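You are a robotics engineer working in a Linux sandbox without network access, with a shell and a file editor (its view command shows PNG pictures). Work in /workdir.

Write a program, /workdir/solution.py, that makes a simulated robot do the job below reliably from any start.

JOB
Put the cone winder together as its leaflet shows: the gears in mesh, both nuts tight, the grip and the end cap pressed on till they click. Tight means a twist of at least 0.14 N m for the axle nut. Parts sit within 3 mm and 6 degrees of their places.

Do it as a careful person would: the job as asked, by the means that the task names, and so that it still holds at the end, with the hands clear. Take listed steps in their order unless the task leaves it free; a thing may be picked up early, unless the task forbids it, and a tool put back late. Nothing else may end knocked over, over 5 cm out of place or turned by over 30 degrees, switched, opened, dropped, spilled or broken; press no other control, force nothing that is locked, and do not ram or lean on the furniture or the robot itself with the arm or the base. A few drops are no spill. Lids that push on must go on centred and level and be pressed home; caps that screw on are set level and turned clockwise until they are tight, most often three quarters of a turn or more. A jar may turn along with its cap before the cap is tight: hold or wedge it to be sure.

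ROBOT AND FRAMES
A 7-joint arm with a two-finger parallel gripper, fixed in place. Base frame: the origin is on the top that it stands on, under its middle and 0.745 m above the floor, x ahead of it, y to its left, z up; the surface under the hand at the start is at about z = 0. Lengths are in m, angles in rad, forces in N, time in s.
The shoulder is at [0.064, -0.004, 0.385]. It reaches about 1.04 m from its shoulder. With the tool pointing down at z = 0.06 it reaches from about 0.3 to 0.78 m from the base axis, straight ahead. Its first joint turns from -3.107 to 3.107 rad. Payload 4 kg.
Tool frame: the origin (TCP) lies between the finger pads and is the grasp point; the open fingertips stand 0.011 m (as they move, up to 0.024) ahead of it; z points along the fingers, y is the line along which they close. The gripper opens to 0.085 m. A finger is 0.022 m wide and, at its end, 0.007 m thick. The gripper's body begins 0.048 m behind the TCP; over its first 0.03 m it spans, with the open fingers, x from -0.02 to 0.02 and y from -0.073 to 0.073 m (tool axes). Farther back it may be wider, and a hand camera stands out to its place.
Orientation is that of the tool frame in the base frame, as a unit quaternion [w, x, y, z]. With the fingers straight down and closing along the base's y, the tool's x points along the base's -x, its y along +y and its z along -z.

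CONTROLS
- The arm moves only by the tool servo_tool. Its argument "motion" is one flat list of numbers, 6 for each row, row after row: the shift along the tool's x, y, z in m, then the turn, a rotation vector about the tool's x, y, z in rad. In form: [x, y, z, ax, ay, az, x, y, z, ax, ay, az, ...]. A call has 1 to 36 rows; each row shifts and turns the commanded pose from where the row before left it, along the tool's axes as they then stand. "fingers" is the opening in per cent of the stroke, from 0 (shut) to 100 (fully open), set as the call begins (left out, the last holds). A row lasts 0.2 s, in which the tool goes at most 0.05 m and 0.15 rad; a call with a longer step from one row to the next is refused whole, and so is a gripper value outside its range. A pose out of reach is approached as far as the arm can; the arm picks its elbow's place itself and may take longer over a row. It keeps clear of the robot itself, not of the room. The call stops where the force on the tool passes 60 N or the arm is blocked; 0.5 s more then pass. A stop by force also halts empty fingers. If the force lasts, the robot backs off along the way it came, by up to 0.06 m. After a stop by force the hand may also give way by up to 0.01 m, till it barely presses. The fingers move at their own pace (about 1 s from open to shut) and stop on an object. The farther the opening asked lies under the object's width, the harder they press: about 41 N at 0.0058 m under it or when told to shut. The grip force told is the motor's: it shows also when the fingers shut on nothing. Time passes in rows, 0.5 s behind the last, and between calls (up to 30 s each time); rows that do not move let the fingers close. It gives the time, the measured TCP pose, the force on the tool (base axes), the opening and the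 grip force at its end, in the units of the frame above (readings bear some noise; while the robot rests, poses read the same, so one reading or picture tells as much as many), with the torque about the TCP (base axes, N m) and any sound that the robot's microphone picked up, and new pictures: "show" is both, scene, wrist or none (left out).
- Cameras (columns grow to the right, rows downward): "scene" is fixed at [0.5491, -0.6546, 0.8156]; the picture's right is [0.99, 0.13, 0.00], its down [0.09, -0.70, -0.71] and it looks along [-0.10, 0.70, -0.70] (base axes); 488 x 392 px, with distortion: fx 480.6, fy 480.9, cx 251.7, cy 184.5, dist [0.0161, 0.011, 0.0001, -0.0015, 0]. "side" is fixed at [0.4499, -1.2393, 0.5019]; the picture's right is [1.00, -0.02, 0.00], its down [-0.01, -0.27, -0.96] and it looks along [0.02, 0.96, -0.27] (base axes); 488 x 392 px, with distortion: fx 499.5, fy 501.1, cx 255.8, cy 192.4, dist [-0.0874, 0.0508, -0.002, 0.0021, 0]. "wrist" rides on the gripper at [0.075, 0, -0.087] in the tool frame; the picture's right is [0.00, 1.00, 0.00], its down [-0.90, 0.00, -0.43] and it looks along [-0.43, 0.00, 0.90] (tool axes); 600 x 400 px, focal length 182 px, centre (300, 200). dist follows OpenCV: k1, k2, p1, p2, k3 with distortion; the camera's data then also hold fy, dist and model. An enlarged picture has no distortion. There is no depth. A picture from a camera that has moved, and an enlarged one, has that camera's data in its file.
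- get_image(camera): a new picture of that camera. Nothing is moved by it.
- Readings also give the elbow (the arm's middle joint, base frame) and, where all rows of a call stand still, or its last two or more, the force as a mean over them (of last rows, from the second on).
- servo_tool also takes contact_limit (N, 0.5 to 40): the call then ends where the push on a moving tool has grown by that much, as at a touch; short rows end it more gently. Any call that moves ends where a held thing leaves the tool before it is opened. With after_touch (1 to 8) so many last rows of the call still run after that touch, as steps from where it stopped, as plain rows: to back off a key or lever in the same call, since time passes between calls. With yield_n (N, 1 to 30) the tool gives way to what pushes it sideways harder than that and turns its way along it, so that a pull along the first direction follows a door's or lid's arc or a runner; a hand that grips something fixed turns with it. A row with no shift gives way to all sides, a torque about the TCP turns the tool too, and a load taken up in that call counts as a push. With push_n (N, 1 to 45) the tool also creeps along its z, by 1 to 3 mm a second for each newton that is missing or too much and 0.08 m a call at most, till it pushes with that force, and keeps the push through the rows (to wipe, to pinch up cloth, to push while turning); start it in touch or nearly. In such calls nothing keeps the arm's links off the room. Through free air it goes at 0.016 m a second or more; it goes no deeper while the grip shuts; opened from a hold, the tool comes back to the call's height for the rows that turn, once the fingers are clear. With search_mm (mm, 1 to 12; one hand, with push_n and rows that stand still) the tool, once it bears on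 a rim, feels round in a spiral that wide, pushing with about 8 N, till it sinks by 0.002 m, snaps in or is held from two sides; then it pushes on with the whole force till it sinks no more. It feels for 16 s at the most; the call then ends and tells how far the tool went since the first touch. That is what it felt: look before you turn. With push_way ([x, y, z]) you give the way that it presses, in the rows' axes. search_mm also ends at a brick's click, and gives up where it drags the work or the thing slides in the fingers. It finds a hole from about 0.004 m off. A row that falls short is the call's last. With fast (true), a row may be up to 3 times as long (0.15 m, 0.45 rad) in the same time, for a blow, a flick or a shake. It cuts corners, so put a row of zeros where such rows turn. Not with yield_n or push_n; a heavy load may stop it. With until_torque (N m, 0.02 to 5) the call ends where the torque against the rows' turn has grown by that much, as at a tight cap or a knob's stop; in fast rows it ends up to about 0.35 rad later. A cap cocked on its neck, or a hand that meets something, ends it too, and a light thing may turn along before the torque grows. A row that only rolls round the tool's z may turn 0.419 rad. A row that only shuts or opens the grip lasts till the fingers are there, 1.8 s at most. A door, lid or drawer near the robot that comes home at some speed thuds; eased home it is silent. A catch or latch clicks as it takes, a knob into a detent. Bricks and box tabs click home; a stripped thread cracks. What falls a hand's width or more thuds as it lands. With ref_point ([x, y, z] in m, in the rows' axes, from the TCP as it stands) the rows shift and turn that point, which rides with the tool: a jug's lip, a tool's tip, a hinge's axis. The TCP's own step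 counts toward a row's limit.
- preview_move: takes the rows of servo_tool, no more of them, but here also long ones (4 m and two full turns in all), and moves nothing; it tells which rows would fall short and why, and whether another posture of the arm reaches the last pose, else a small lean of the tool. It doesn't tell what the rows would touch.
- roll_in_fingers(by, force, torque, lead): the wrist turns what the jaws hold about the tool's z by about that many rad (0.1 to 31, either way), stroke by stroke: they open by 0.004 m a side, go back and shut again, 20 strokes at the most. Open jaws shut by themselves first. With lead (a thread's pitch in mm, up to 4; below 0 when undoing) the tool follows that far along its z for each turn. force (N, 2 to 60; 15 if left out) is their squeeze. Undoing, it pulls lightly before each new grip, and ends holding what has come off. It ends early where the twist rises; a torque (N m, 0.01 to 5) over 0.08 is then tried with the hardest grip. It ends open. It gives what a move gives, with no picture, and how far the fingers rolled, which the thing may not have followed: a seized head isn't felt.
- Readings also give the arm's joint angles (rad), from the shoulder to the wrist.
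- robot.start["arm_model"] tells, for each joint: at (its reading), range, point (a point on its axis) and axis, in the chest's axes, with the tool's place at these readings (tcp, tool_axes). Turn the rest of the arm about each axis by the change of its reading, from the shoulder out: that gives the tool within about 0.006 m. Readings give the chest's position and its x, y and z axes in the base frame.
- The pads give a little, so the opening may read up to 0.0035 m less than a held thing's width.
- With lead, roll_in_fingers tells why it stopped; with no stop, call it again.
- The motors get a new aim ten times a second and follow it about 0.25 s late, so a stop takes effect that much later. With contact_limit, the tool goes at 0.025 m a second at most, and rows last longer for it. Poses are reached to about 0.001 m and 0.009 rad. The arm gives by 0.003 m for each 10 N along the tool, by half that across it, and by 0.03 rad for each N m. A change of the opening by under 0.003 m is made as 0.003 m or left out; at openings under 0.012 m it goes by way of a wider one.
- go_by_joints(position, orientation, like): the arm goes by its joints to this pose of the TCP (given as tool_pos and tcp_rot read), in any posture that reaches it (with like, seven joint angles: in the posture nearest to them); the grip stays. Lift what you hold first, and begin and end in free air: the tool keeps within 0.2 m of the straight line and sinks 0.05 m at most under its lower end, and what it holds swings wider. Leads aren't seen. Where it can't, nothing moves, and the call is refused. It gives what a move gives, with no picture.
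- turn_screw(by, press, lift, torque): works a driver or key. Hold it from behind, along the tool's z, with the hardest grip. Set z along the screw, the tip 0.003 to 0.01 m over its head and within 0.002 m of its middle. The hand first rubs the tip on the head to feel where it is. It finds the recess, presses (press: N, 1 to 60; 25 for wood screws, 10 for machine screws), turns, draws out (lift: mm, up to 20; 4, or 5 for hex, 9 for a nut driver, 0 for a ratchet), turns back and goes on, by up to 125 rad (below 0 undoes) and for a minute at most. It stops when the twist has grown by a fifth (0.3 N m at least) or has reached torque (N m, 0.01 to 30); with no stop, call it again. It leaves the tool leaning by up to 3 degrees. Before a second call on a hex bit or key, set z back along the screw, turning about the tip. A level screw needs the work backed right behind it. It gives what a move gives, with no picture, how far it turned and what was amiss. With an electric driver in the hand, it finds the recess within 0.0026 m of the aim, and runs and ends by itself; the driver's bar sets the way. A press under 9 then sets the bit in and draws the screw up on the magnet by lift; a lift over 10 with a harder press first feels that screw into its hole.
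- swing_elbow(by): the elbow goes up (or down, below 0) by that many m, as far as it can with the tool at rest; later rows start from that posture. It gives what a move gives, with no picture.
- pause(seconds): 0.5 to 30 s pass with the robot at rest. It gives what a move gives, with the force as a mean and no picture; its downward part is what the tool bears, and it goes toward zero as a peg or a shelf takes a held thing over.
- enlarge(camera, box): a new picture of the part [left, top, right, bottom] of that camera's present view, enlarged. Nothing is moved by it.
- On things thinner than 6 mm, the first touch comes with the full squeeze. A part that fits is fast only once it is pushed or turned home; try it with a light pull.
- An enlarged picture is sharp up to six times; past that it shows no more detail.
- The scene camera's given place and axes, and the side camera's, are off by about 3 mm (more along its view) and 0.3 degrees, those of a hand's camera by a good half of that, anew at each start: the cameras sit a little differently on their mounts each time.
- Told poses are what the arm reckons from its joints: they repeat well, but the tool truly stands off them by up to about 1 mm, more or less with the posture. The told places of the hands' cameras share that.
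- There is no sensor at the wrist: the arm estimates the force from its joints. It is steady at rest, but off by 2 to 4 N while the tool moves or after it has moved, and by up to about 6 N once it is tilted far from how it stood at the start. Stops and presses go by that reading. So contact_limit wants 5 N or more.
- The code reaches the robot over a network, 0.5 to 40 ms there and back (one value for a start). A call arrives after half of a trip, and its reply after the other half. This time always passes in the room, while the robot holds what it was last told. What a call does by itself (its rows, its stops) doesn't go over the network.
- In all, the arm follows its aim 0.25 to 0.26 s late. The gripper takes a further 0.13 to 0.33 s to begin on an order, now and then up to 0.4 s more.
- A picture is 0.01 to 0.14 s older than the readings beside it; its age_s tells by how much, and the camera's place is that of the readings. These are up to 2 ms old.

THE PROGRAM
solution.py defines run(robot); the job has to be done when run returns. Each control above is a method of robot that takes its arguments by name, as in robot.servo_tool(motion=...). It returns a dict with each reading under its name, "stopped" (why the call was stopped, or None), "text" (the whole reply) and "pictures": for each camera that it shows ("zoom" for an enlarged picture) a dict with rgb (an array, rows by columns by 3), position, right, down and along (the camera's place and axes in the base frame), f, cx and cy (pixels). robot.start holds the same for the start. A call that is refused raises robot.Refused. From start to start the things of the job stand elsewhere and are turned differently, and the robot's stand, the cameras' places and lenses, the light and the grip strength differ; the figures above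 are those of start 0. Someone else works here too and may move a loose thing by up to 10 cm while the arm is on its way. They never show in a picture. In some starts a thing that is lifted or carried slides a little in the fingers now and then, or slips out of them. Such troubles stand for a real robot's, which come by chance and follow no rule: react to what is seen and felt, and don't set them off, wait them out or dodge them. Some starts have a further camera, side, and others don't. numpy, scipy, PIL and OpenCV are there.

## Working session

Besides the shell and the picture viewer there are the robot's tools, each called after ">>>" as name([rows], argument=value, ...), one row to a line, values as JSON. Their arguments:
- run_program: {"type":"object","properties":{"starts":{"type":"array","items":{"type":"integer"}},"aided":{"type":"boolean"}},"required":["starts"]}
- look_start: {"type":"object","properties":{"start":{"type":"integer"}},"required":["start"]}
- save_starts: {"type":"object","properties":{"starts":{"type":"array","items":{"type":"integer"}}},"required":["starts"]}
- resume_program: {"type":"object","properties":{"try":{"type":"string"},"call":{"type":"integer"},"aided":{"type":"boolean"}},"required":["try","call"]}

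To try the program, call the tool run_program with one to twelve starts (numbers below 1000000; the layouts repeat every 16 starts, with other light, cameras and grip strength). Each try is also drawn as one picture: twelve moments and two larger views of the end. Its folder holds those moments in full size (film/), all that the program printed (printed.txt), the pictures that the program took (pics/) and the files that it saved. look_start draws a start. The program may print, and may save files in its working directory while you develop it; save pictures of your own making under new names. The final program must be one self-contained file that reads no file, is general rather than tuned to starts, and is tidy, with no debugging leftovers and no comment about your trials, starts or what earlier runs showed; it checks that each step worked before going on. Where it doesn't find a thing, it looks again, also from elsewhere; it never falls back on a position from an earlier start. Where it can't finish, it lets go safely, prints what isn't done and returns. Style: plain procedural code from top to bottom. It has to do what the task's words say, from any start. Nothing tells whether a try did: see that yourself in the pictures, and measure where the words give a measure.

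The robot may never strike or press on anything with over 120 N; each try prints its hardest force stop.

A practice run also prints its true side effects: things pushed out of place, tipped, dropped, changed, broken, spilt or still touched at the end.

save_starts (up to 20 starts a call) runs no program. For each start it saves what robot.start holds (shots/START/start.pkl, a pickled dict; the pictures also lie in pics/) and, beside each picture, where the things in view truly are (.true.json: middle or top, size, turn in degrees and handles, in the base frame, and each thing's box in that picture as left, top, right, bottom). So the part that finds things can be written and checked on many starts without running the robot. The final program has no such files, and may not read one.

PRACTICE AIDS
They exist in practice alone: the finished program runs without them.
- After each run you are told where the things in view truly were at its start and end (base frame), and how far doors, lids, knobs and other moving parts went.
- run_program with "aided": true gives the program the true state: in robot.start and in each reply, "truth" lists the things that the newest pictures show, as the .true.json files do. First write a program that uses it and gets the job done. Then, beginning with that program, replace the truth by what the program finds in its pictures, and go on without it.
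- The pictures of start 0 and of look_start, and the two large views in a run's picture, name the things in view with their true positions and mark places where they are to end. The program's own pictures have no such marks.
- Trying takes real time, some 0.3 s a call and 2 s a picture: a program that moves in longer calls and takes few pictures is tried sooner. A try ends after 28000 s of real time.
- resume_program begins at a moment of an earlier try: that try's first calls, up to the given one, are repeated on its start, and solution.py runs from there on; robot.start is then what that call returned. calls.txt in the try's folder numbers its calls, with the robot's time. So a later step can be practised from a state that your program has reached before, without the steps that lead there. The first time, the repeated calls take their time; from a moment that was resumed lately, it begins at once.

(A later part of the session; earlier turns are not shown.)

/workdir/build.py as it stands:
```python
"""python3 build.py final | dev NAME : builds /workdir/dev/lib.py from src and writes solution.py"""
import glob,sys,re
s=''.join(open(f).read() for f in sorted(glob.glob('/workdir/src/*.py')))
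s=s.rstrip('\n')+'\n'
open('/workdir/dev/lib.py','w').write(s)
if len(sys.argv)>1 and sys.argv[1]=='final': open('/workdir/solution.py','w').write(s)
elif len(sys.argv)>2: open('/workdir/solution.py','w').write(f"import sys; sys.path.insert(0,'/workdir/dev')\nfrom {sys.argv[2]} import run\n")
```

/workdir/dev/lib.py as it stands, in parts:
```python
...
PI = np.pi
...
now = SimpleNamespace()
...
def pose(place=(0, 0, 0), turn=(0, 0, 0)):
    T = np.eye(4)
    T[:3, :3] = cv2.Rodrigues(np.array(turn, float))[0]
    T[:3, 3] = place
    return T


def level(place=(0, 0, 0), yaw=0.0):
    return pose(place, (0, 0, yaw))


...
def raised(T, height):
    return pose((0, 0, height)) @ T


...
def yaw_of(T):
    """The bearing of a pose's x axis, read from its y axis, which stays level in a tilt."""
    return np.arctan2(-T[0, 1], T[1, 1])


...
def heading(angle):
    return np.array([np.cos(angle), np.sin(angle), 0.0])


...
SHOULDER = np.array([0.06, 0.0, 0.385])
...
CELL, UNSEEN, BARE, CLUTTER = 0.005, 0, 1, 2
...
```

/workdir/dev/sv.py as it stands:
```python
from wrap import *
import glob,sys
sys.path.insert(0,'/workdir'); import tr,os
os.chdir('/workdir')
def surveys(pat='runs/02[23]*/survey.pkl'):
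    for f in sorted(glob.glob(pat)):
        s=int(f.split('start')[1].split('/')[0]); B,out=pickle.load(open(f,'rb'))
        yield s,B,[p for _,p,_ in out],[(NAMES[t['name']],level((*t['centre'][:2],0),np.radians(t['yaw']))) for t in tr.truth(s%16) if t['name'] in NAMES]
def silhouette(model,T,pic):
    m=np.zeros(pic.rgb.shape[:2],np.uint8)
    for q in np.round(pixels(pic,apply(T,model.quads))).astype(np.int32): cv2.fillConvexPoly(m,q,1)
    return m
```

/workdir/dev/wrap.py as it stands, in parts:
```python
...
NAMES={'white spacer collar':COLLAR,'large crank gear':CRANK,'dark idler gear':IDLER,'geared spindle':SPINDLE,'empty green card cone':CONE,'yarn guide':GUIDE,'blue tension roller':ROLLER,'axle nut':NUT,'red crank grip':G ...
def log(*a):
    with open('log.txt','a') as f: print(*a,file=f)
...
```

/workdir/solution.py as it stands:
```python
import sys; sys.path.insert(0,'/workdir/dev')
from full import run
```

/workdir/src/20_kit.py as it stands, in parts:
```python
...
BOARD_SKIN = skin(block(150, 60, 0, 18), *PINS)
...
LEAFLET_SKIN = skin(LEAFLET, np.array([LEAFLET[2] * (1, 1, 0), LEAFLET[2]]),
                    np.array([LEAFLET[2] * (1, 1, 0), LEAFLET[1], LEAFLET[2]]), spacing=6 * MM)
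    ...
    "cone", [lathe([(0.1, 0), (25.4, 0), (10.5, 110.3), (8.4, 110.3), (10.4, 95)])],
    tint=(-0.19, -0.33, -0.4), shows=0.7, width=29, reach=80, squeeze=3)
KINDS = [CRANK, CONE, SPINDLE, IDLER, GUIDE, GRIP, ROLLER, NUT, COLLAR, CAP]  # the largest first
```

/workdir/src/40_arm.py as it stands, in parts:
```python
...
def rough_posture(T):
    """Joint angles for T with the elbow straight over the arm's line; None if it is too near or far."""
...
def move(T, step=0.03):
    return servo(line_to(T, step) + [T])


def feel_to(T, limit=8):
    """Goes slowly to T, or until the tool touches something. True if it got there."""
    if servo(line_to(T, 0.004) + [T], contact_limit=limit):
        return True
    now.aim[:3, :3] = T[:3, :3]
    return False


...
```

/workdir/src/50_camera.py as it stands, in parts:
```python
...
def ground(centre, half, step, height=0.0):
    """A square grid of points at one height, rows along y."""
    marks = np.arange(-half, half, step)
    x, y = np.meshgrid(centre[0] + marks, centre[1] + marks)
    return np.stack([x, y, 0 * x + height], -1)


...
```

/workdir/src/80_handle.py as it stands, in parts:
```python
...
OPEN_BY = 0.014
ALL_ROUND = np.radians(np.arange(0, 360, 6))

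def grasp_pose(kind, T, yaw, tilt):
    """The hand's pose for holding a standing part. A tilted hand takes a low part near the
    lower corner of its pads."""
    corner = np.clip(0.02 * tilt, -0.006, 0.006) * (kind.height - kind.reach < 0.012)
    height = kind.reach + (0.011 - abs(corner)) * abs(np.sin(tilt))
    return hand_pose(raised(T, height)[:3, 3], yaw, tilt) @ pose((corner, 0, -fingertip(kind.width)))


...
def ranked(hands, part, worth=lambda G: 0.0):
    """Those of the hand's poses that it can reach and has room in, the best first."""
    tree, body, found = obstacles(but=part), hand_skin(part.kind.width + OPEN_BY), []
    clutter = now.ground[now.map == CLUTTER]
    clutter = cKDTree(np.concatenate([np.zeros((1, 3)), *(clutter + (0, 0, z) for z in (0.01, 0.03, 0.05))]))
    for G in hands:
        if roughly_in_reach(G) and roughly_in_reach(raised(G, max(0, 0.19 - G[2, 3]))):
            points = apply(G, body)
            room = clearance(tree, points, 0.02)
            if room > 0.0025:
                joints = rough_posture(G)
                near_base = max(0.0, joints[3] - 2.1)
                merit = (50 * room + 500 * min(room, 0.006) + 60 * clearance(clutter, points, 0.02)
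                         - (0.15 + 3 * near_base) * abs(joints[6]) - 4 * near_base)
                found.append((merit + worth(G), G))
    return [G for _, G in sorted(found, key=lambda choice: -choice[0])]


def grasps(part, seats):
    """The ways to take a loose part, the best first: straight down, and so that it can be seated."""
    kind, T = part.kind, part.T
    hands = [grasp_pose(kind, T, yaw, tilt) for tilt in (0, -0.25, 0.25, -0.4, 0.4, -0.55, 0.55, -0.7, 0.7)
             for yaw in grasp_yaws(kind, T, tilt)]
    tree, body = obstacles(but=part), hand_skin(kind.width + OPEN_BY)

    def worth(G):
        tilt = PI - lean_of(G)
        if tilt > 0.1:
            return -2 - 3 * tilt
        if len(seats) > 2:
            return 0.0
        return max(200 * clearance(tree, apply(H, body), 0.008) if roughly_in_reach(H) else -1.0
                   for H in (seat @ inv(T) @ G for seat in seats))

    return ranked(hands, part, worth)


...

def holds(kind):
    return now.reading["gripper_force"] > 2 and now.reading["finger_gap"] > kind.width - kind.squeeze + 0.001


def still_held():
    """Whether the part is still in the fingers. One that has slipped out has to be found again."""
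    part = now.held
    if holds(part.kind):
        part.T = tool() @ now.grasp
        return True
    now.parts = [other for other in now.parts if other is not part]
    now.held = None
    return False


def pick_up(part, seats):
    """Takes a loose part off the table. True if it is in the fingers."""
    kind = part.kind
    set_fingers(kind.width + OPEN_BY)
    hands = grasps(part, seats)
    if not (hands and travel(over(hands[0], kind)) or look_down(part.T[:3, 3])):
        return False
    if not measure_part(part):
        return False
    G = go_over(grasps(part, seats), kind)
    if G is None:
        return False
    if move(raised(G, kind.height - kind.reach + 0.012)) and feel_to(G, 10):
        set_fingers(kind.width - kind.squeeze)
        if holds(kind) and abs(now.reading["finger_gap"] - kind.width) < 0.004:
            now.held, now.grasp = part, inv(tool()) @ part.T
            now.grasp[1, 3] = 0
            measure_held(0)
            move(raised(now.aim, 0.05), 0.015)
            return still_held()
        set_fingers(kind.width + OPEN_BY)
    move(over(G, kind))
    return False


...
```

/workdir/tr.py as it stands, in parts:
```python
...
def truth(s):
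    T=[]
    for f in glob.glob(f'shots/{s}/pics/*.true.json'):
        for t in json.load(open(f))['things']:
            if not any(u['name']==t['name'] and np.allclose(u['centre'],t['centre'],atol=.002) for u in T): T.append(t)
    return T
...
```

```bash
cd /workdir; python3 - <<'E'
s=open('src/80_handle.py').read()
s=s.replace('''    corner = np.clip(0.02 * tilt, -0.006, 0.006) * (kind.height - kind.reach < 0.012)
    height = kind.reach + (0.011 - abs(corner)) * abs(np.sin(tilt))
''','''    corner = np.clip(0.02 * tilt, -0.006, 0.006) * (kind.height - kind.reach < 0.012)
    height = kind.reach + (0.011 - abs(corner)) * abs(np.sin(tilt)) * (kind.reach < 0.016)
''')
s=s.replace("for tilt in (0, -0.25, 0.25, -0.4, 0.4, -0.55, 0.55, -0.7, 0.7)\n","for tilt in TILTS\n")
s=s.replace("ALL_ROUND = ","TILTS = (0, -0.25, 0.25, -0.4, 0.4, -0.55, 0.55, -0.7, 0.7, 0.85, 1.0)\nALL_ROUND = ")
s=s.replace("            if room > 0.0025:\n","            if room > 0.0025 and points[:, 2].min() > 0.001:\n")
s=s.replace('''                near_base = max(0.0, joints[3] - 2.1)
''','''                near_base, stretched = max(0.0, joints[3] - 2.1), max(0.0, 0.75 - joints[3])
''').replace("* abs(joints[6]) - 4 * near_base)","* abs(joints[6]) - 4 * (near_base + stretched))")
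s=s.replace('''def holds(kind):
    return now.reading["gripper_force"] > 2 and now.reading["finger_gap"] > kind.width - kind.squeeze + 0.001
''','''def holds():
    return now.reading["gripper_force"] > 1.5
''').replace("holds(part.kind)","holds()").replace("holds(kind)","holds()")
s=s.replace("if move(raised(G, kind.height - kind.reach + 0.012)) and feel_to(G, 10):","if move(raised(G, kind.height - kind.reach + 0.012)) and (feel_to(G, 10) or feel_to(G, 6)):")
open('src/80_handle.py','w').write(s)
s=open('src/20_kit.py').read()
s=s.replace("reach=80, squeeze=3)","reach=80, squeeze=3.5)")
open('src/20_kit.py','w').write(s)
E
python3 build.py dev full
cat > /tmp/e.py <<'E'
import sys; sys.path.insert(0,'/workdir/dev')
from sv import *
import re
BO={}
for f in glob.glob('runs/02[2-7]*/log.txt'):
    s=int(f.split('start')[1].split('/')[0])%16; t=open(f).read()
    m=re.search(r'find_board -> T\[(.*?), (.*?), .*yaw (\S+)',t)
    if m: BO[s]=level((float(m[1])/1e3,float(m[2])/1e3,0),np.radians(float(m[3])))
print(sorted(BO))
for s,B in sorted(BO.items()):
    now.board=B; now.held=None; now.ground=ground(B[:3,3],.5,CELL); now.map=np.zeros(now.ground.shape[:2])
    now.fixtures=[(B,BOARD_SKIN),(B@pose((0,.148,0)),LEAFLET_SKIN)]
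    now.parts=[SimpleNamespace(kind=NAMES[t['name']],T=level((*t['centre'][:2],0),np.radians(t['yaw'])),fitted=False) for t in tr.truth(s) if t['name'] in NAMES]
    o=[]
    for p in now.parts:
        H=grasps(p,[0]*3)
        if not H: o.append(p.kind.name+' NONE'); continue
        tilt=np.arctan2(H[0][:3,2]@heading(yaw_of(H[0])+PI),-H[0][2,2]); q=rough_posture(H[0])
        if abs(tilt)>.1 or len(H)<10: o.append(f"{p.kind.name} r{norm((p.T[:3,3]-SHOULDER)[:2]):.2f} n{len(H)} tilt{tilt:.2f} elbow{q[3]:.2f} roll{q[6]:.1f}")
    print(s,o)
E
python3 /tmp/e.py
```

```text
[0, 1, 2, 3, 4, 5, 6, 7, 8, 9, 10, 11, 14]
0 ['cone r0.72 n123 tilt0.25 elbow0.87 roll-1.0', 'nut r0.26 n270 tilt-0.40 elbow2.06 roll-0.0', 'grip r0.13 n80 tilt-0.70 elbow2.16 roll0.0']
1 ['spindle r0.72 n215 tilt0.25 elbow1.04 roll0.0', 'cone r0.75 n201 tilt0.25 elbow0.88 roll0.0']
2 ['yarn guide r0.75 n6 tilt0.25 elbow0.85 roll0.1']
3 ['spindle r0.76 n170 tilt0.25 elbow0.79 roll-0.0', 'cone r0.78 n157 tilt0.40 elbow0.95 roll-0.1']
4 ['yarn guide r0.84 n1 tilt1.00 elbow0.73 roll1.1', 'grip r0.25 n275 tilt-0.40 elbow2.08 roll-0.0']
5 ['collar r0.80 n57 tilt0.40 elbow0.72 roll0.3', 'cone r0.81 n118 tilt0.40 elbow0.77 roll0.0', 'yarn guide r0.77 n6 tilt0.25 elbow0.69 roll-0.1', 'end cap r0.72 n206 tilt0.25 elbow1.03 roll-0.0']
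6 ['cone r0.72 n231 tilt0.25 elbow1.06 roll0.0', 'grip r0.24 n240 tilt-0.40 elbow2.11 roll0.0']
7 ['collar r0.16 n131 tilt-0.70 elbow2.07 roll-0.0', 'yarn guide r0.72 n16 tilt0.25 elbow0.87 roll-0.9']
8 ['yarn guide r0.74 n15 tilt0.25 elbow0.74 roll0.8', 'end cap r0.79 n1 tilt-0.55 elbow0.75 roll-2.2']
9 ['collar r0.24 n260 tilt-0.40 elbow2.13 roll-0.0']
10 []
11 ['cone r0.76 n197 tilt0.25 elbow0.80 roll0.1']
14 ['collar r0.23 n233 tilt-0.40 elbow2.17 roll0.1', 'idler gear r0.20 n199 tilt-0.55 elbow2.10 roll-0.0', 'cone r0.73 n227 tilt0.25 elbow1.00 roll0.0']
```

```bash
cd /workdir; ls; wc -l src/*.py
```

```text
build.py
dev
l.sh
mont.py
p.sh
pics
runs
shots
solution.py
src
st.py
start0
tr.py
  149 src/10_geometry.py
   77 src/20_kit.py
  129 src/30_match.py
  176 src/40_arm.py
   54 src/50_camera.py
   88 src/60_board.py
  205 src/70_find.py
  189 src/80_handle.py
  168 src/85_fit.py
   32 src/90_run.py
 1267 total
```

```bash
cd /workdir; cat src/00* src/10_geometry.py src/20_kit.py src/30_match.py 2>/dev/null
```

```text
"""Puts the cone winder together as its leaflet shows.

The hand camera finds the base board and the loose parts by matching the outlines of
their models to its pictures. Each part is then picked up, measured in the fingers and
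lowered on to its pin, and every step is checked by feel and by sight.

Poses are 4 x 4 matrices in the base frame. A part's own origin is the middle of its
underside; the board's is its middle at table height, with y towards the leaflet.
"""
from types import SimpleNamespace

import cv2
import numpy as np
from numpy.linalg import inv, norm
from scipy.optimize import least_squares
from scipy.spatial import cKDTree
from scipy.spatial.transform import Rotation

MM = 0.001
PI = np.pi

# What the program knows at present about the robot and the things on the table.
now = SimpleNamespace()


# ---------------------------------------------------------------- poses

def pose(place=(0, 0, 0), turn=(0, 0, 0)):
    T = np.eye(4)
    T[:3, :3] = cv2.Rodrigues(np.array(turn, float))[0]
    T[:3, 3] = place
    return T


def level(place=(0, 0, 0), yaw=0.0):
    return pose(place, (0, 0, yaw))


def spun(T, angle):
    return T @ level(yaw=angle)


def raised(T, height):
    return pose((0, 0, height)) @ T


def apply(T, points):
    return np.asarray(points) @ T[:3, :3].T + T[:3, 3]


def turn_of(T):
    return Rotation.from_matrix(T[:3, :3]).as_rotvec()


def yaw_of(T):
    """The bearing of a pose's x axis, read from its y axis, which stays level in a tilt."""
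    return np.arctan2(-T[0, 1], T[1, 1])


def lean_of(T):
    return np.arccos(np.clip(T[2, 2], -1, 1))


def apart(A, B):
    return norm(A[:2, 3] - B[:2, 3])


def hand_pose(place, yaw, tilt=0.0):
    """The fingers down, the camera's side towards `yaw`, tilted about the line they close along."""
    return level(place, yaw) @ pose(turn=(PI, 0, 0)) @ pose(turn=(0, tilt, 0))


def heading(angle):
    return np.array([np.cos(angle), np.sin(angle), 0.0])


def wrap(angle, period=2 * PI):
    return (angle + period / 2) % period - period / 2


# ---------------------------------------------------------------- shapes (drawn in mm)

def lathe(profile, at=(0, 0), sides=32):
    """A turned shape, as rings of points, from a list of (radius, height)."""
    a = np.arange(sides) * 2 * PI / sides
    rings = [np.c_[at[0] + r * np.cos(a), at[1] + r * np.sin(a), 0 * a + z] for r, z in profile]
    return np.array(rings) * MM


def prism(corners, foot, top):
    rim = np.array(corners, float)
    core = rim.mean(0) + (rim - rim.mean(0)) * 0.01
    rings = ((core, foot), (rim, foot), (rim, top), (core, top))
    return np.array([np.c_[ring, np.full(len(rim), z)] for ring, z in rings]) * MM


def block(x, y, foot, top, at=(0, 0)):
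    return prism(np.array([(-x, -y), (x, -y), (x, y), (-x, y)]) + at, foot, top)


def gear(teeth, top):
    pitch = 1.6 * teeth
    flank = [(pitch - 3.55, 2.4), (pitch - 0.2, 2.25), (pitch + 3.05, 0.85)]
    tooth = [(r, -half) for r, half in flank] + flank[::-1]
    angles = np.arange(teeth) * 2 * PI / teeth
    return prism([r * heading(a + half / r)[:2] for a in angles for r, half in tooth], 0, top)


def stepped_pin(at, shoulder, top):
    return lathe([(4, 18), (4, shoulder - 0.6), (3.4, shoulder), (3, shoulder),
                  (3, top - 1), (2, top), (0.1, top)], at, 24)


def solid(*shapes, spacing=1.5 * MM):
    """A model for matching: its faces, and points along its edges with the faces beside them."""
    quads, normals, edges = [], [], []
    for V in shapes:
        W = np.roll(V, -1, 1)
        Q = np.stack([V[:-1], W[:-1], W[1:], V[1:]], 2)
        N = np.cross(Q[:, :, 2] - Q[:, :, 0], Q[:, :, 3] - Q[:, :, 1])
        N /= norm(N, axis=-1, keepdims=True) + 1e-15
        quads.append(Q.reshape(-1, 4, 3))
        normals.append(N.reshape(-1, 3))
        edges.append(np.stack([V[1:-1], W[1:-1], N[:-1], N[1:]], 2).reshape(-1, 4, 3))
        edges.append(np.stack([V[:-1], V[1:], np.roll(N, 1, 1), N], 2).reshape(-1, 4, 3))
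    E = np.concatenate(edges)
    E = E[np.sum(E[:, 2] * E[:, 3], 1) < 0.99999]
    length = norm(E[:, 1] - E[:, 0], axis=1)
    count = np.maximum(1, np.round(length / spacing)).astype(int)
    share = np.concatenate([(np.arange(n) + 0.5) / n for n in count])[:, None]
    E, length, count = (np.repeat(v, count, 0) for v in (E, length, count))
    return SimpleNamespace(
        quads=np.concatenate(quads), normals=np.concatenate(normals),
        points=E[:, 0] + share * (E[:, 1] - E[:, 0]), along=(E[:, 1] - E[:, 0]) / length[:, None],
        faces=E[:, 2:], length=length / count, crease=np.sum(E[:, 2] * E[:, 3], 1) < 0.8)


def skin(*shapes, spacing=4 * MM):
    """Points spread over the surface of shapes, for measuring clearances."""
    points = []
    for V in shapes:
        W = np.roll(V, -1, 1)
        for a, b, c, d in np.stack([V[:-1], W[:-1], V[1:], W[1:]], 2).reshape(-1, 4, 3):
            u = np.linspace(0, 1, 2 + int(max(norm(b - a), norm(d - c)) / spacing))[:, None, None]
            v = np.linspace(0, 1, 2 + int(norm(c - a) / spacing))[:, None]
            points.append(((a + (b - a) * u) * (1 - v) + (c + (d - c) * u) * v).reshape(-1, 3))
    points = np.concatenate(points)
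    return points[np.unique(np.round(points / spacing), axis=0, return_index=True)[1]]


# ---------------------------------------------------------------- the kit

AXLE_1, AXLE_2, AXLE_3 = (-88, 0), (-7.4, 0), (44.2, 0)
ROLLER_PIN, DOWELS, CRANK_PIN = (112, -30), (112, 27), (-37, 0)

PINS = [stepped_pin(AXLE_1, 53.5, 64.3), stepped_pin(AXLE_2, 53.5, 64.3),
        lathe([(4, 18), (4, 65.6), (2.8, 66.8), (0.1, 66.8)], AXLE_3, 24),
        stepped_pin(ROLLER_PIN, 43.2, 51.7)]
PINS += [lathe([(3, 18), (3, 29.5), (2, 30.5), (0.1, 30.5)], np.add(DOWELS, (0, y)), 24)
         for y in (-11, 11)]
SCREWS = [lathe([(4.5, 17), (4.5, 17.6), (3.5, 18.6), (0.1, 18.6)], (x, y), 24)
          for x in (-138.2, 138.2) for y in (-48.15, 48.15)]
BOARD_MODEL = solid(*PINS, *SCREWS)
SLAB_MODEL = solid(block(150, 60, 0, 18), spacing=4 * MM)
BOARD_SKIN = skin(block(150, 60, 0, 18), *PINS)

# The leaflet leans back from its foot edge, which is its origin. The room under it is kept out of.
LEAFLET = apply(pose(turn=(-0.471, 0, 0)), block(210, 0.5, 0, 297))
LEAFLET_MODEL = solid(LEAFLET, spacing=5 * MM)
LEAFLET_SKIN = skin(LEAFLET, np.array([LEAFLET[2] * (1, 1, 0), LEAFLET[2]]),
                    np.array([LEAFLET[2] * (1, 1, 0), LEAFLET[1], LEAFLET[2]]), spacing=6 * MM)

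PIN_ON_CRANK = lathe([(4, 12), (4, 35), (3, 36), (0.1, 36)], CRANK_PIN, 24)
PIN_ON_CRANK_MODEL = solid(PIN_ON_CRANK)
GUIDE_EYE = apply(pose((0, 0, 0.0963), (0, PI / 2, 0)), lathe(
    [(7.85 + 2.67 * np.cos(a), 2.67 * np.sin(a)) for a in np.linspace(-PI, PI, 13)], sides=24))
GUIDE_HOLES = [lathe([(3.5, 16.22), (3.4, 16.22), (3.4, 15)], (0, y), 16) for y in (-11, 11)]


def kind_of(name, shapes, tint, shows, width, reach, repeats=0, squeeze=7):
    """A kind of part. Its tint is its colour against the table's (see `tints`), and it `shows`
    that share of its edges in a picture. The fingertips go down to `reach` mm above its underside,
    where it is `width` mm wide, and close by `squeeze` mm more. Its outline `repeats` so often in
    a full turn (0: it is round)."""
    points = skin(*shapes)
    return SimpleNamespace(
        name=name, model=solid(*shapes), skin=points, tint=np.array(tint), shows=shows, repeats=repeats,
        width=width * MM, reach=reach * MM, squeeze=squeeze * MM,
        height=max(shape[..., 2].max() for shape in shapes), radius=norm(points[:, :2], axis=1).max())


COLLAR = kind_of(
    "collar", [lathe([(4.25, 5), (4.25, 0), (9.2, 0), (10, 0.8), (10, 9.2), (9.2, 10), (4.25, 10), (4.25, 5)])],
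    tint=(0.03, 0.01, 0.45), shows=0.82, width=20, reach=2.5)
CRANK = kind_of(
    "crank gear", [gear(32, 12), lathe([(15, 12), (15, 24), (4.2, 24), (4.2, 12)]), PIN_ON_CRANK],
    tint=(0.1, -0.17, 0.3), shows=0.48, width=30, reach=14, repeats=32)
IDLER = kind_of(
    "idler gear", [gear(18, 12), lathe([(12, 12), (12, 24), (4.25, 24), (4.25, 12)])],
    tint=(0.33, -0.21, -0.45), shows=0.43, width=24, reach=14, repeats=18)
NUT = kind_of(
    "nut", [lathe([(0.1, 0), (7, 0), (7, 4.5), (11, 4.5), (11, 12.4), (10.4, 13), (3.2, 13), (3.2, 1)])],
    tint=(0.22, -0.85, -0.2), shows=0.78, width=22, reach=3.5)
GRIP = kind_of(
    "grip", [lathe([(0.1, 0), (8.3, 0), (8.3, 24), (11.2, 35.5), (11.2, 38), (10.4, 44), (9.2, 46.7),
                    (6.8, 48), (0.1, 48)])],
    tint=(0.96, -0.17, -0.65), shows=0.78, width=23, reach=20)
SPINDLE = kind_of(
    "spindle", [gear(14, 14), lathe([(0.1, 15.6), (27.2, 15.6), (27.2, 19.2), (22.6, 19.2),
                                     (12.75, 94.7), (8.1, 99.2), (0.1, 99.2)])],
    tint=(0.17, -0.28, 0.05), shows=0.55, width=34.6, reach=60, repeats=14)
ROLLER = kind_of(
    "roller", [lathe([(0.1, 0), (13, 0), (13, 7.2), (9.2, 9.5), (9.2, 14.5), (13, 16.8), (13, 23.2),
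                      (12.2, 24), (4.15, 24), (4.15, 1)])],
    tint=(-0.34, 0.21, -0.3), shows=0.68, width=26, reach=3)
CAP = kind_of(
    "end cap", [lathe([(0.1, 0), (9, 0), (9, 11), (8.55, 12.05), (7.5, 12.5), (0.1, 12.5)])],
    tint=(0.02, 0.02, -0.85), shows=0.8, width=18, reach=2.5)
GUIDE = kind_of(
    "yarn guide", [block(10.9, 19.8, 0, 16.2), block(6.8, 6.7, 16.2, 86.8), GUIDE_EYE, *GUIDE_HOLES],
    tint=(0.4, -0.26, -0.9), shows=0.62, width=13.6, reach=45, repeats=2)
CONE = kind_of(
    "cone", [lathe([(0.1, 0), (25.4, 0), (10.5, 110.3), (8.4, 110.3), (10.4, 95)])],
    tint=(-0.19, -0.33, -0.4), shows=0.7, width=29, reach=80, squeeze=3.5)
KINDS = [CRANK, CONE, SPINDLE, IDLER, GUIDE, GRIP, ROLLER, NUT, COLLAR, CAP]  # the largest first


# ---------------------------------------------------------------- matching models to pictures

def pixels(picture, points):
    seen = apply(inv(picture.T), points)
    return seen[..., :2] / np.maximum(seen[..., 2:], 1e-3) * picture.f + picture.centre


def inside(picture, uv, margin):
    return (uv > margin).all(-1) & (uv < np.array(picture.rgb.shape[1::-1]) - 1 - margin).all(-1)


def sample(image, uv):
    uv = uv.astype(np.float32)
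    return cv2.remap(image, uv[..., 0], uv[..., 1], cv2.INTER_LINEAR)


def hidden(model, eye, points):
    """Which points the model hides from the eye; all in the model's own frame."""
    height = np.sum((eye - model.quads[:, 0]) * model.normals, 1)
    front = height > 0
    quads, rays = model.quads[front] - eye, points - eye
    sides = np.cross(quads, np.roll(quads, -1, 1))
    hit = rays @ model.normals[front].T + height[front] < -0.3 * MM
    for k in range(4):
        hit &= rays @ sides[:, k].T <= 0
    return hit.any(1)


def outline(model, T, picture, covers=()):
    """The edge points of a model at pose T that a picture shows: where they are on the model
    and in the picture, their normals there, and the length in pixels that each stands for."""
    eye = picture.T[:3, 3]
    own_eye = apply(inv(T), eye)
    facing = np.einsum("ijk,ik->ij", model.faces, own_eye - model.points) > 0
    i = np.flatnonzero((facing[:, 0] != facing[:, 1]) | (facing[:, 0] & model.crease))
    i = i[inside(picture, pixels(picture, apply(T, model.points[i])), 3)]
    for cover, U in [*picture.fingers, *covers, (model, T)]:
        i = i[~hidden(cover, apply(inv(U), eye), apply(inv(U) @ T, model.points[i]))]
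    points = model.points[i]
    uv = pixels(picture, apply(T, points))
    step = (pixels(picture, apply(T, points + 1e-4 * model.along[i])) - uv) * 1e4
    scale = norm(step, axis=1) + 1e-9
    return SimpleNamespace(points=points, uv=uv, weight=scale * model.length[i],
                           normal=np.c_[-step[:, 1], step[:, 0]] / scale[:, None])


def contrast(picture, uv, normal, blur):
    """How steeply the picture changes at uv (edge points by trials), across and along the edge."""
    if blur not in picture.slopes:
        image = cv2.GaussianBlur(np.sqrt(picture.rgb.astype(np.float32) + 4), (0, 0), blur)
        picture.slopes[blur] = [cv2.Sobel(image, cv2.CV_32F, *way, scale=blur / 8)
                                for way in ((1, 0), (0, 1))]
    gx, gy = (sample(slope, uv) for slope in picture.slopes[blur])
    nx, ny = normal.T[:, :, None, None].astype(np.float32)
    return norm(gx * nx + gy * ny, axis=-1), norm(gy * nx - gx * ny, axis=-1)


def best_shift(picture, edge, reach, step=2.0, blur=1.5):
    """The best agreement (up to 1) of an outline with the picture's edges within `reach`
    pixels, and the shift that gives it."""
    if len(edge.uv) < 8:
        return 0.0, np.zeros(2)
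    some = slice(None, None, len(edge.uv) // (150 if reach else 2000) + 1)
    steps = np.arange(-reach, reach + 0.1, step)
    shifts = np.stack(np.meshgrid(steps, steps), -1).reshape(-1, 2)
    across, along = contrast(picture, edge.uv[some, None] + shifts, edge.normal[some], blur)
    agreement = (across ** 2 - along ** 2) / (across ** 2 + along ** 2 + 0.12 ** 2)
    score = np.average(agreement * (0.6 + 0.4 * across / (across + 0.6)), 0, edge.weight[some])
    return score.max(), shifts[np.argmax(score)]


def match_score(model, T, picture, covers=()):
    return best_shift(picture, outline(model, T, picture, covers), 0, blur=1.2)[0]


def nearest_edges(picture, uv, normal, reach):
    """The nearest edge along each normal, in pixels, and how far it can be trusted."""
    steps = np.arange(-reach - 0.5, reach + 0.6, 0.5)
    across, along = contrast(picture, uv[:, None] + steps[:, None] * normal[:, None], normal, 1.0)
    before, here, after = across[:, :-2], across[:, 1:-1], across[:, 2:]
    peak = (here >= before) & (here > after) & (here > 1.5 * along[:, 1:-1])
    merit = peak * here / (here + 0.25) * np.exp(-(steps[1:-1] / reach) ** 2)
    best = np.arange(len(uv)), np.argmax(merit, 1)
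    a, b, c = before[best], here[best], after[best]
    offset = steps[1:-1][best[1]] + 0.25 * np.clip((a - c) / (a - 2 * b + c - 1e-9), -1, 1)
    return offset, (merit[best] > 0) * b ** 2 / (b ** 2 + 0.15 ** 2)


def fit(model, T, pictures, spread, covers=(), search=0, reaches=(5, 3, 2.5), frame=None):
    """Draws a model's pose T to the edges in the pictures. `spread` tells how far it may be off
    along and about the axes of `frame`; six more numbers do the same for the camera's mount.
    Returns the pose, its score and the correction of the mount."""
    frame = pose(T[:3, 3]) if frame is None else frame
    spread = np.r_[spread, np.zeros(12 - len(spread))]
    free = np.eye(12)[spread > 0] * spread

    def corrected(x):
        change = x @ free
        moved = frame @ pose(change[:3], change[3:6]) @ inv(frame) @ T
        return moved, pose(change[6:9], change[9:])

    def as_seen(x):
        moved, mount = corrected(x)
        return [p.eye @ inv(p.eye @ mount) @ moved for p in pictures]

    def misfit(x):
        misses = np.concatenate([
            trust * np.sum((pixels(picture, apply(U, edge.points)) - edge.uv) * edge.normal, 1)
            for picture, U, (edge, trust) in zip(pictures, as_seen(x), found)])
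        soft = np.sign(misses) * reach / 3 * np.sqrt(np.log1p((misses * 3 / reach) ** 2))
        return np.r_[soft, 2 * x]

    x = np.zeros(len(free))
    for reach in reaches:
        found = []
        for picture, U in zip(pictures, as_seen(x)):
            edge, trust = outline(model, U, picture, covers), 0.0
            if len(edge.uv) >= 8:
                if search:
                    edge.uv = edge.uv + best_shift(picture, edge, search)[1]
                offset, trust = nearest_edges(picture, edge.uv, edge.normal, reach)
                edge.uv = edge.uv + offset[:, None] * edge.normal
            found.append((edge, np.sqrt(trust * np.minimum(edge.weight, 6) / 6)))
        x, search = least_squares(misfit, x, max_nfev=10, method="lm").x, 0
    score = np.mean([match_score(model, U, p, covers) for p, U in zip(pictures, as_seen(x))])
    moved, mount = corrected(x)
    return moved, score, mount
```

```bash
cd /workdir; cat src/40_arm.py src/50_camera.py src/60_board.py
```

```text
# ---------------------------------------------------------------- the arm

SHOULDER = np.array([0.06, 0.0, 0.385])
UPPER_ARM, FOREARM, WRIST_TO_TCP = 0.4208, 0.3143, 0.3095
FULL_GAP = 0.085
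OVER_PARTS, OVER_LEAFLETS = 0.125, 0.29


def tool():
    w, x, y, z = now.reading["tcp_rot"]
    return pose(now.reading["tool_pos"], Rotation.from_quat([x, y, z, w]).as_rotvec())


def bearing_of(point):
    return np.arctan2(point[1] - SHOULDER[1], point[0] - SHOULDER[0])


def fingertip(gap):
    """How far the fingertips stand ahead of the TCP at an opening."""
    return np.sqrt(0.0571 ** 2 - (gap / 2 - 0.005) ** 2) - 0.0325


def hand_skin(gap):
    """Points on the fingers, the gripper, the camera and the wrist, in the tool frame."""
    tip, half = fingertip(gap), gap / 2
    rib = np.array([(0.011, half, tip), (0.011, half + 0.007, tip), (0.011, half + 0.013, tip - 0.007),
                    (0.014, half + 0.014, tip - 0.037), (0.015, half + 0.033, tip - 0.045),
                    (0.02, 0.066 + gap / 12, -0.07), (0.02, 0.06 + gap / 6, -0.09)])
    rib = np.concatenate([np.linspace(a, b, 2 + int(norm(b - a) / 0.005)) for a, b in zip(rib, rib[1:])])
    points = [rib * (x, y, 1) for x in (-1, -0.5, 0, 0.5, 1) for y in (-1, 1)]
    for back, front, side, z in ((0.04, 0.097, 0.015, -0.08), (-0.055, -0.03, 0.02, -0.08),
                                 (-0.02, 0.02, 0.03, -0.048), (0.03, 0.075, 0.048, -0.137)):
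        points.append([(x, y, z) for x in np.arange(back, front + 0.004, 0.007)
                       for y in np.linspace(-side, side, 7)])
    for radius, z in ((0.04, -0.1), (0.047, -0.15), (0.047, -0.2), (0.05, -0.25), (0.06, -0.3)):
        points.append([radius * heading(a) + (0, 0, z) for a in np.arange(0, 2 * PI, 0.3)])
    return np.concatenate(points)


def forward(joints):
    """The tool's pose and the arm's Jacobian at these joint angles."""
    arm = now.robot.start["arm_model"]
    T, axes = pose(now.robot.start["chest position"]), []
    for angle, point, axis in zip(np.subtract(joints, arm["at"]), arm["point"], arm["axis"]):
        axes.append((apply(T, point), T[:3, :3] @ axis))
        T = T @ pose(point, np.multiply(axis, angle)) @ pose(np.negative(point))
    end = pose(arm["tcp"])
    end[:3, :3] = np.transpose(arm["tool_axes"])
    T = T @ end
    points, axes = np.array(axes).transpose(1, 0, 2)
    return T, np.c_[np.cross(axes, T[:3, 3] - points), axes].T


def rough_posture(T):
    """Joint angles for T with the elbow straight over the arm's line; None if it is too near or far."""
    wrist = apply(T, (0, 0, -WRIST_TO_TCP)) - SHOULDER
    span, bearing = norm(wrist), np.arctan2(wrist[1], wrist[0])
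    if not 0.25 < span < 0.73:
        return None
    shoulder = np.arccos(wrist[2] / span) - np.arccos(
        (UPPER_ARM ** 2 + span ** 2 - FOREARM ** 2) / (2 * UPPER_ARM * span))
    elbow = np.arccos((span ** 2 - UPPER_ARM ** 2 - FOREARM ** 2) / (2 * UPPER_ARM * FOREARM))
    pitch = np.arctan2(T[:3, 2] @ heading(bearing), T[2, 2]) % (2 * PI)
    roll = wrap(yaw_of(T) + PI - bearing)
    return np.array([bearing, shoulder, 0, elbow, 0, pitch - shoulder - elbow, roll])


def roughly_in_reach(T):
    joints = rough_posture(T)
    return joints is not None and 0.4 < joints[3] < 2.46 and abs(joints[6]) < 2.75


def posture(T):
    """Joint angles that reach T without flipping the wrist; None if there are none."""
    joints = rough_posture(T)
    for _ in range(0 if joints is None else 12):
        U, J = forward(joints)
        miss = np.r_[T[:3, 3] - U[:3, 3], turn_of(T @ inv(U))]
        if np.abs(miss).max() < 1e-3:
            return joints if np.all(np.abs(joints) < (3, 2.1, 1.2, 2.52, 1.5, 2, 3.03)) else None
        joints = joints + J.T @ np.linalg.solve(J @ J.T + 1e-5 * np.eye(6), miss)
    return None


def rows_for(poses):
    steps = [inv(A) @ B for A, B in zip([now.aim, *poses], poses)]
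    return [float(v) for step in steps for v in (*step[:3, 3], *turn_of(step))]


def servo(poses, **options):
    """Takes the tool through poses. True if it got to the last one."""
    for first in range(0, len(poses), 36):
        some = poses[first:first + 36]
        now.reading = now.robot.servo_tool(motion=rows_for(some), **options)
        now.aim = some[-1]
        now.clicked |= now.reading.get("heard") == "snap"
        if now.reading["stopped"] or "push_n" in options or norm((tool() - now.aim)[:3, 3]) > 0.004:
            now.aim = tool()
            return False
    return True


def line_to(T, step):
    shift, turn = (T - now.aim)[:3, 3], turn_of(inv(now.aim) @ T)
    count = max(1, int(np.ceil(max(norm(shift) / step, norm(turn) / 0.12))))
    return [pose(shift * t) @ now.aim @ pose(turn=turn * t) for t in np.arange(1, count + 1) / count]


def move(T, step=0.03):
    return servo(line_to(T, step) + [T])


def feel_to(T, limit=8):
    """Goes slowly to T, or until the tool touches something. True if it got there."""
    if servo(line_to(T, 0.004) + [T], contact_limit=limit):
        return True
    now.aim[:3, :3] = T[:3, :3]
    return False


def would_reach(*poses):
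    return "every row is in reach" in now.robot.preview_move(motion=rows_for(poses))["text"]


def set_fingers(gap):
    servo([now.aim], fingers=float(np.clip(gap / FULL_GAP * 100, 0, 100)))


def hop(T, joints):
    """Goes by the joints to T, in the given posture."""
    x, y, z, w = Rotation.from_matrix(T[:3, :3]).as_quat()
    try:
        now.reading = now.robot.go_by_joints(
            position=T[:3, 3].tolist(), orientation=[w, x, y, z], like=joints.tolist())
    except now.robot.Refused:
        return move(T)
    now.aim = tool() if now.reading["stopped"] else T
    return not now.reading["stopped"]


def obstacles(but=None):
    """Everything known that the hand must keep clear of."""
    points = [apply(part.T, part.kind.skin) for part in now.parts
              if part is not but and part is not now.held]
    points += [apply(T, shape) for T, shape in now.fixtures]
    return cKDTree(np.concatenate([np.zeros((1, 3)), *points]))


def clearance(tree, points, enough):
    return min(enough, tree.query(points, distance_upper_bound=enough)[0].min())


def travel(T):
    """Goes up, across and down to T, as low as is clear of everything. True if it got there."""
    start, tree = now.aim, obstacles()
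    body = hand_skin(now.reading["finger_gap"])
    if now.held:
        body = np.r_[body, apply(now.grasp, now.held.kind.skin[::3])]
    for height in np.arange(0.14, 0.46, 0.02):
        ends = [raised(U, max(0, height - U[2, 3])) for U in (start, T)]
        first, last = (posture(U) for U in ends)
        if last is None:
            continue
        first = np.array(now.reading["joint angles"]) if first is None else first
        count = 2 + int(np.max(np.abs(last - first) / ((0.03,) * 6 + (0.15,))))
        path = [(forward(joints)[0], joints) for joints in np.linspace(first, last, count)]
        swept = np.concatenate([apply(U, body) for U, _ in path])
        if swept[:, 2].min() > now.headroom and clearance(tree, swept, 0.02) >= 0.02:
            break
    else:
        return False
    if ends[0][2, 3] > start[2, 3] and not move(ends[0]):
        return False
    return all(hop(*leg) for leg in [*path[25:-5:25], (ends[1], last)]) and move(T)


# ---------------------------------------------------------------- the cameras

def picture_from(shot):
    T = pose(shot["position"])
    T[:3, :3] = np.transpose([shot["right"], shot["down"], shot["along"]])
    return SimpleNamespace(T=T, f=shot["f"], centre=np.array([shot["cx"], shot["cy"]]) - 0.5,
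                           rgb=shot["rgb"], slopes={}, fingers=[])


def snap(point, span):
    """An enlarged picture from the hand camera that shows `span` m around a point."""
    whole, hand = picture_from(now.robot.start["pictures"]["wrist"]), tool()
    whole.T = hand @ now.mount
    size = np.array(whole.rgb.shape[1::-1])
    half = size / 2 * np.clip(span / norm(point - whole.T[:3, 3]) * whole.f / size[1], 1 / 6, 1)
    middle = np.clip(pixels(whole, point), half, size - half)
    reply = now.robot.enlarge(camera="wrist", box=[*map(float, np.r_[middle - half, middle + half])])
    picture = picture_from(reply["pictures"]["zoom"])
    picture.T[:3, 3] -= now.camera_error[:3, 3]
    picture.T[:3, :3] = now.camera_error[:3, :3].T @ picture.T[:3, :3]
    picture.eye = whole.T @ now.mount_error
    picture.T = picture.eye @ inv(whole.T) @ picture.T
    gap = now.reading["finger_gap"] / MM
    tip = fingertip(gap * MM) / MM
    blocks = [block(12.5, 9, tip - 60, tip + 1.2, (0, side * (gap / 2 + 8.2))) for side in (-1, 1)]
    picture.hand, picture.fingers = hand, [(solid(*blocks, spacing=1), hand)]
    return picture


def ground(centre, half, step, height=0.0):
    """A square grid of points at one height, rows along y."""
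    marks = np.arange(-half, half, step)
    x, y = np.meshgrid(centre[0] + marks, centre[1] + marks)
    return np.stack([x, y, 0 * x + height], -1)


def in_view(picture, points):
    """Which points lie in the picture and, for the hand camera, ahead of the fingers."""
    seen = inside(picture, pixels(picture, points), 1)
    if picture.fingers:
        rays = (points - picture.eye[:3, 3]) @ picture.hand[:3, :3]
        seen &= rays[..., 0] > -0.55 * rays[..., 2]
    return seen


def look_down(point, height=0.32, turn=0.0):
    """Takes the hand camera over a point; for a near or far one the hand leans towards it."""
    bearing, distance = bearing_of(point), norm((point - SHOULDER)[:2])
    tilt = np.clip(2 * (distance - np.clip(distance, 0.28, 0.62)), -0.35, 0.4) * np.cos(turn)
    reach = np.clip(distance - 0.04 * np.cos(turn) - 0.2 * tilt, 0.26, 0.62 + 0.2 * abs(tilt))
    place = SHOULDER * (1, 1, 0) + reach * heading(bearing) + (0, 0, height)
    return travel(hand_pose(place, bearing + turn, tilt))


# ---------------------------------------------------------------- finding the board

def board_guesses(picture, centre, half, step):
    """Where a picture shows an evenly warm-coloured slab of the board's size, best first."""
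    points = ground(centre, half, step, 0.018)
    seen = in_view(picture, points)
    rgb = sample(picture.rgb, pixels(picture, points) * seen[..., None]).astype(np.float32) + 6
    warmth = np.clip(np.log(rgb[..., 0] ** 2 / rgb[..., 1] / rgb[..., 2]), 0, 1.5)
    warmth = np.where(seen, warmth, 0.5).astype(np.float32)
    patch, scores = ground((0, 0), 0.19, step), []
    yaws = np.radians(np.arange(0, 180, 3))
    for yaw in yaws:
        x, y, _ = np.abs(apply(level(yaw=-yaw), patch)).transpose(2, 0, 1)
        slab = (x < 0.15) & (y < 0.06)
        rim = (x < 0.175) & (y < 0.085) & ~slab
        mean, square, around = (cv2.filter2D(image, -1, np.float32(mask / mask.sum()))
                                for image, mask in ((warmth, slab), (warmth ** 2, slab), (warmth, rim)))
        scores.append(mean - around - np.sqrt(np.abs(square - mean ** 2)))
    best, yaw, guesses = np.max(scores, 0), yaws[np.argmax(scores, 0)], []
    while len(guesses) < 2 and best.max() > 0.1:
        cell = np.unravel_index(np.argmax(best), best.shape)
        guesses.append(level(points[cell] * (1, 1, 0), yaw[cell]))
        best[norm(points - points[cell], axis=-1) < 0.15] = 0
    return guesses


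def measure_board(guess):
    """Pictures the board's pins with the hand turned four ways. That gives the board's pose and
    the errors of the hand camera's told place. None if it is not the board."""
    centre = guess[:3, 3]
    now.camera_error = now.mount_error = pose()
    if not look_down(centre):
        return None
    guess = board_guesses(snap(centre, 0.45), centre, 0.25, 0.002)
    if not guess:
        return None
    board, hands, told, pictures = guess[0], [], [], []
    now.headroom = OVER_PARTS
    for turn, height in zip((np.arange(4) - 1.5) * PI / 2, (0.2, 0.125, 0.2, 0.125)):
        if not travel(hand_pose(raised(board, height)[:3, 3], bearing_of(board[:3, 3]) + turn)):
            return None
        hands.append(tool())
        told.append(picture_from(now.robot.get_image(camera="wrist")["pictures"]["wrist"]).T)
        pictures += [snap(apply(board, (x, 0, 0.035)), 0.13) for x in (-0.08, 0.08)]

    def average(poses):
        turn = Rotation.from_matrix([T[:3, :3] for T in poses]).mean().as_rotvec()
        return pose(np.mean([T[:3, 3] for T in poses], 0), turn)

    now.mount = average([inv(hand) @ camera for hand, camera in zip(hands, told)])
    error = average([camera @ inv(hand @ now.mount) for hand, camera in zip(hands, told)])
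    error[:3, 3] = np.mean([(camera - hand @ now.mount)[:3, 3] for hand, camera in zip(hands, told)], 0)
    for picture in pictures:
        picture.T[:3, 3] -= error[:3, 3]
        picture.T[:3, :3] = error[:3, :3].T @ picture.T[:3, :3]
    spread = [0.01, 0.01, 0, 0, 0, 0.05]
    board = max((fit(BOARD_MODEL, spun(board, yaw), pictures, spread, search=40, reaches=(6,))
                 for yaw in (0, PI)), key=lambda found: found[1])[0]
    board = fit(BOARD_MODEL, board, pictures, spread, search=16, reaches=(6,))[0]
    board, score, mount_error = fit(BOARD_MODEL, board, pictures, spread + [0.002] * 3 + [0.003] * 3,
                                    search=16, reaches=(6, 4, 3, 2.5))
    if score < 0.35:
        return None
    now.camera_error, now.mount_error = error, mount_error
    return board


def find_board():
    """Looks for the board in the scene camera's picture, then with the hand camera all round."""
    size = now.robot.start["pictures"]["scene"]["rgb"].shape
    for bearing in (None, 0.0, -0.9, 0.9, -1.8, 1.8):
        now.headroom = OVER_LEAFLETS
        if bearing is None:
            reply = now.robot.enlarge(camera="scene", box=[0, 0, size[1], size[0]])
            picture = picture_from(reply["pictures"]["zoom"])
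        elif look_down(SHOULDER + 0.42 * heading(bearing), 0.42):
            picture = snap(tool()[:3, 3] * (1, 1, 0), 2.0)
        else:
            continue
        for guess in board_guesses(picture, SHOULDER, 0.9, 0.005):
            if 0.3 < norm((guess[:3, 3] - SHOULDER)[:2]) < 0.72:
                now.headroom = OVER_LEAFLETS
                board = measure_board(guess)
                if board is not None:
                    return board
    raise RuntimeError("the base board was not found")
```

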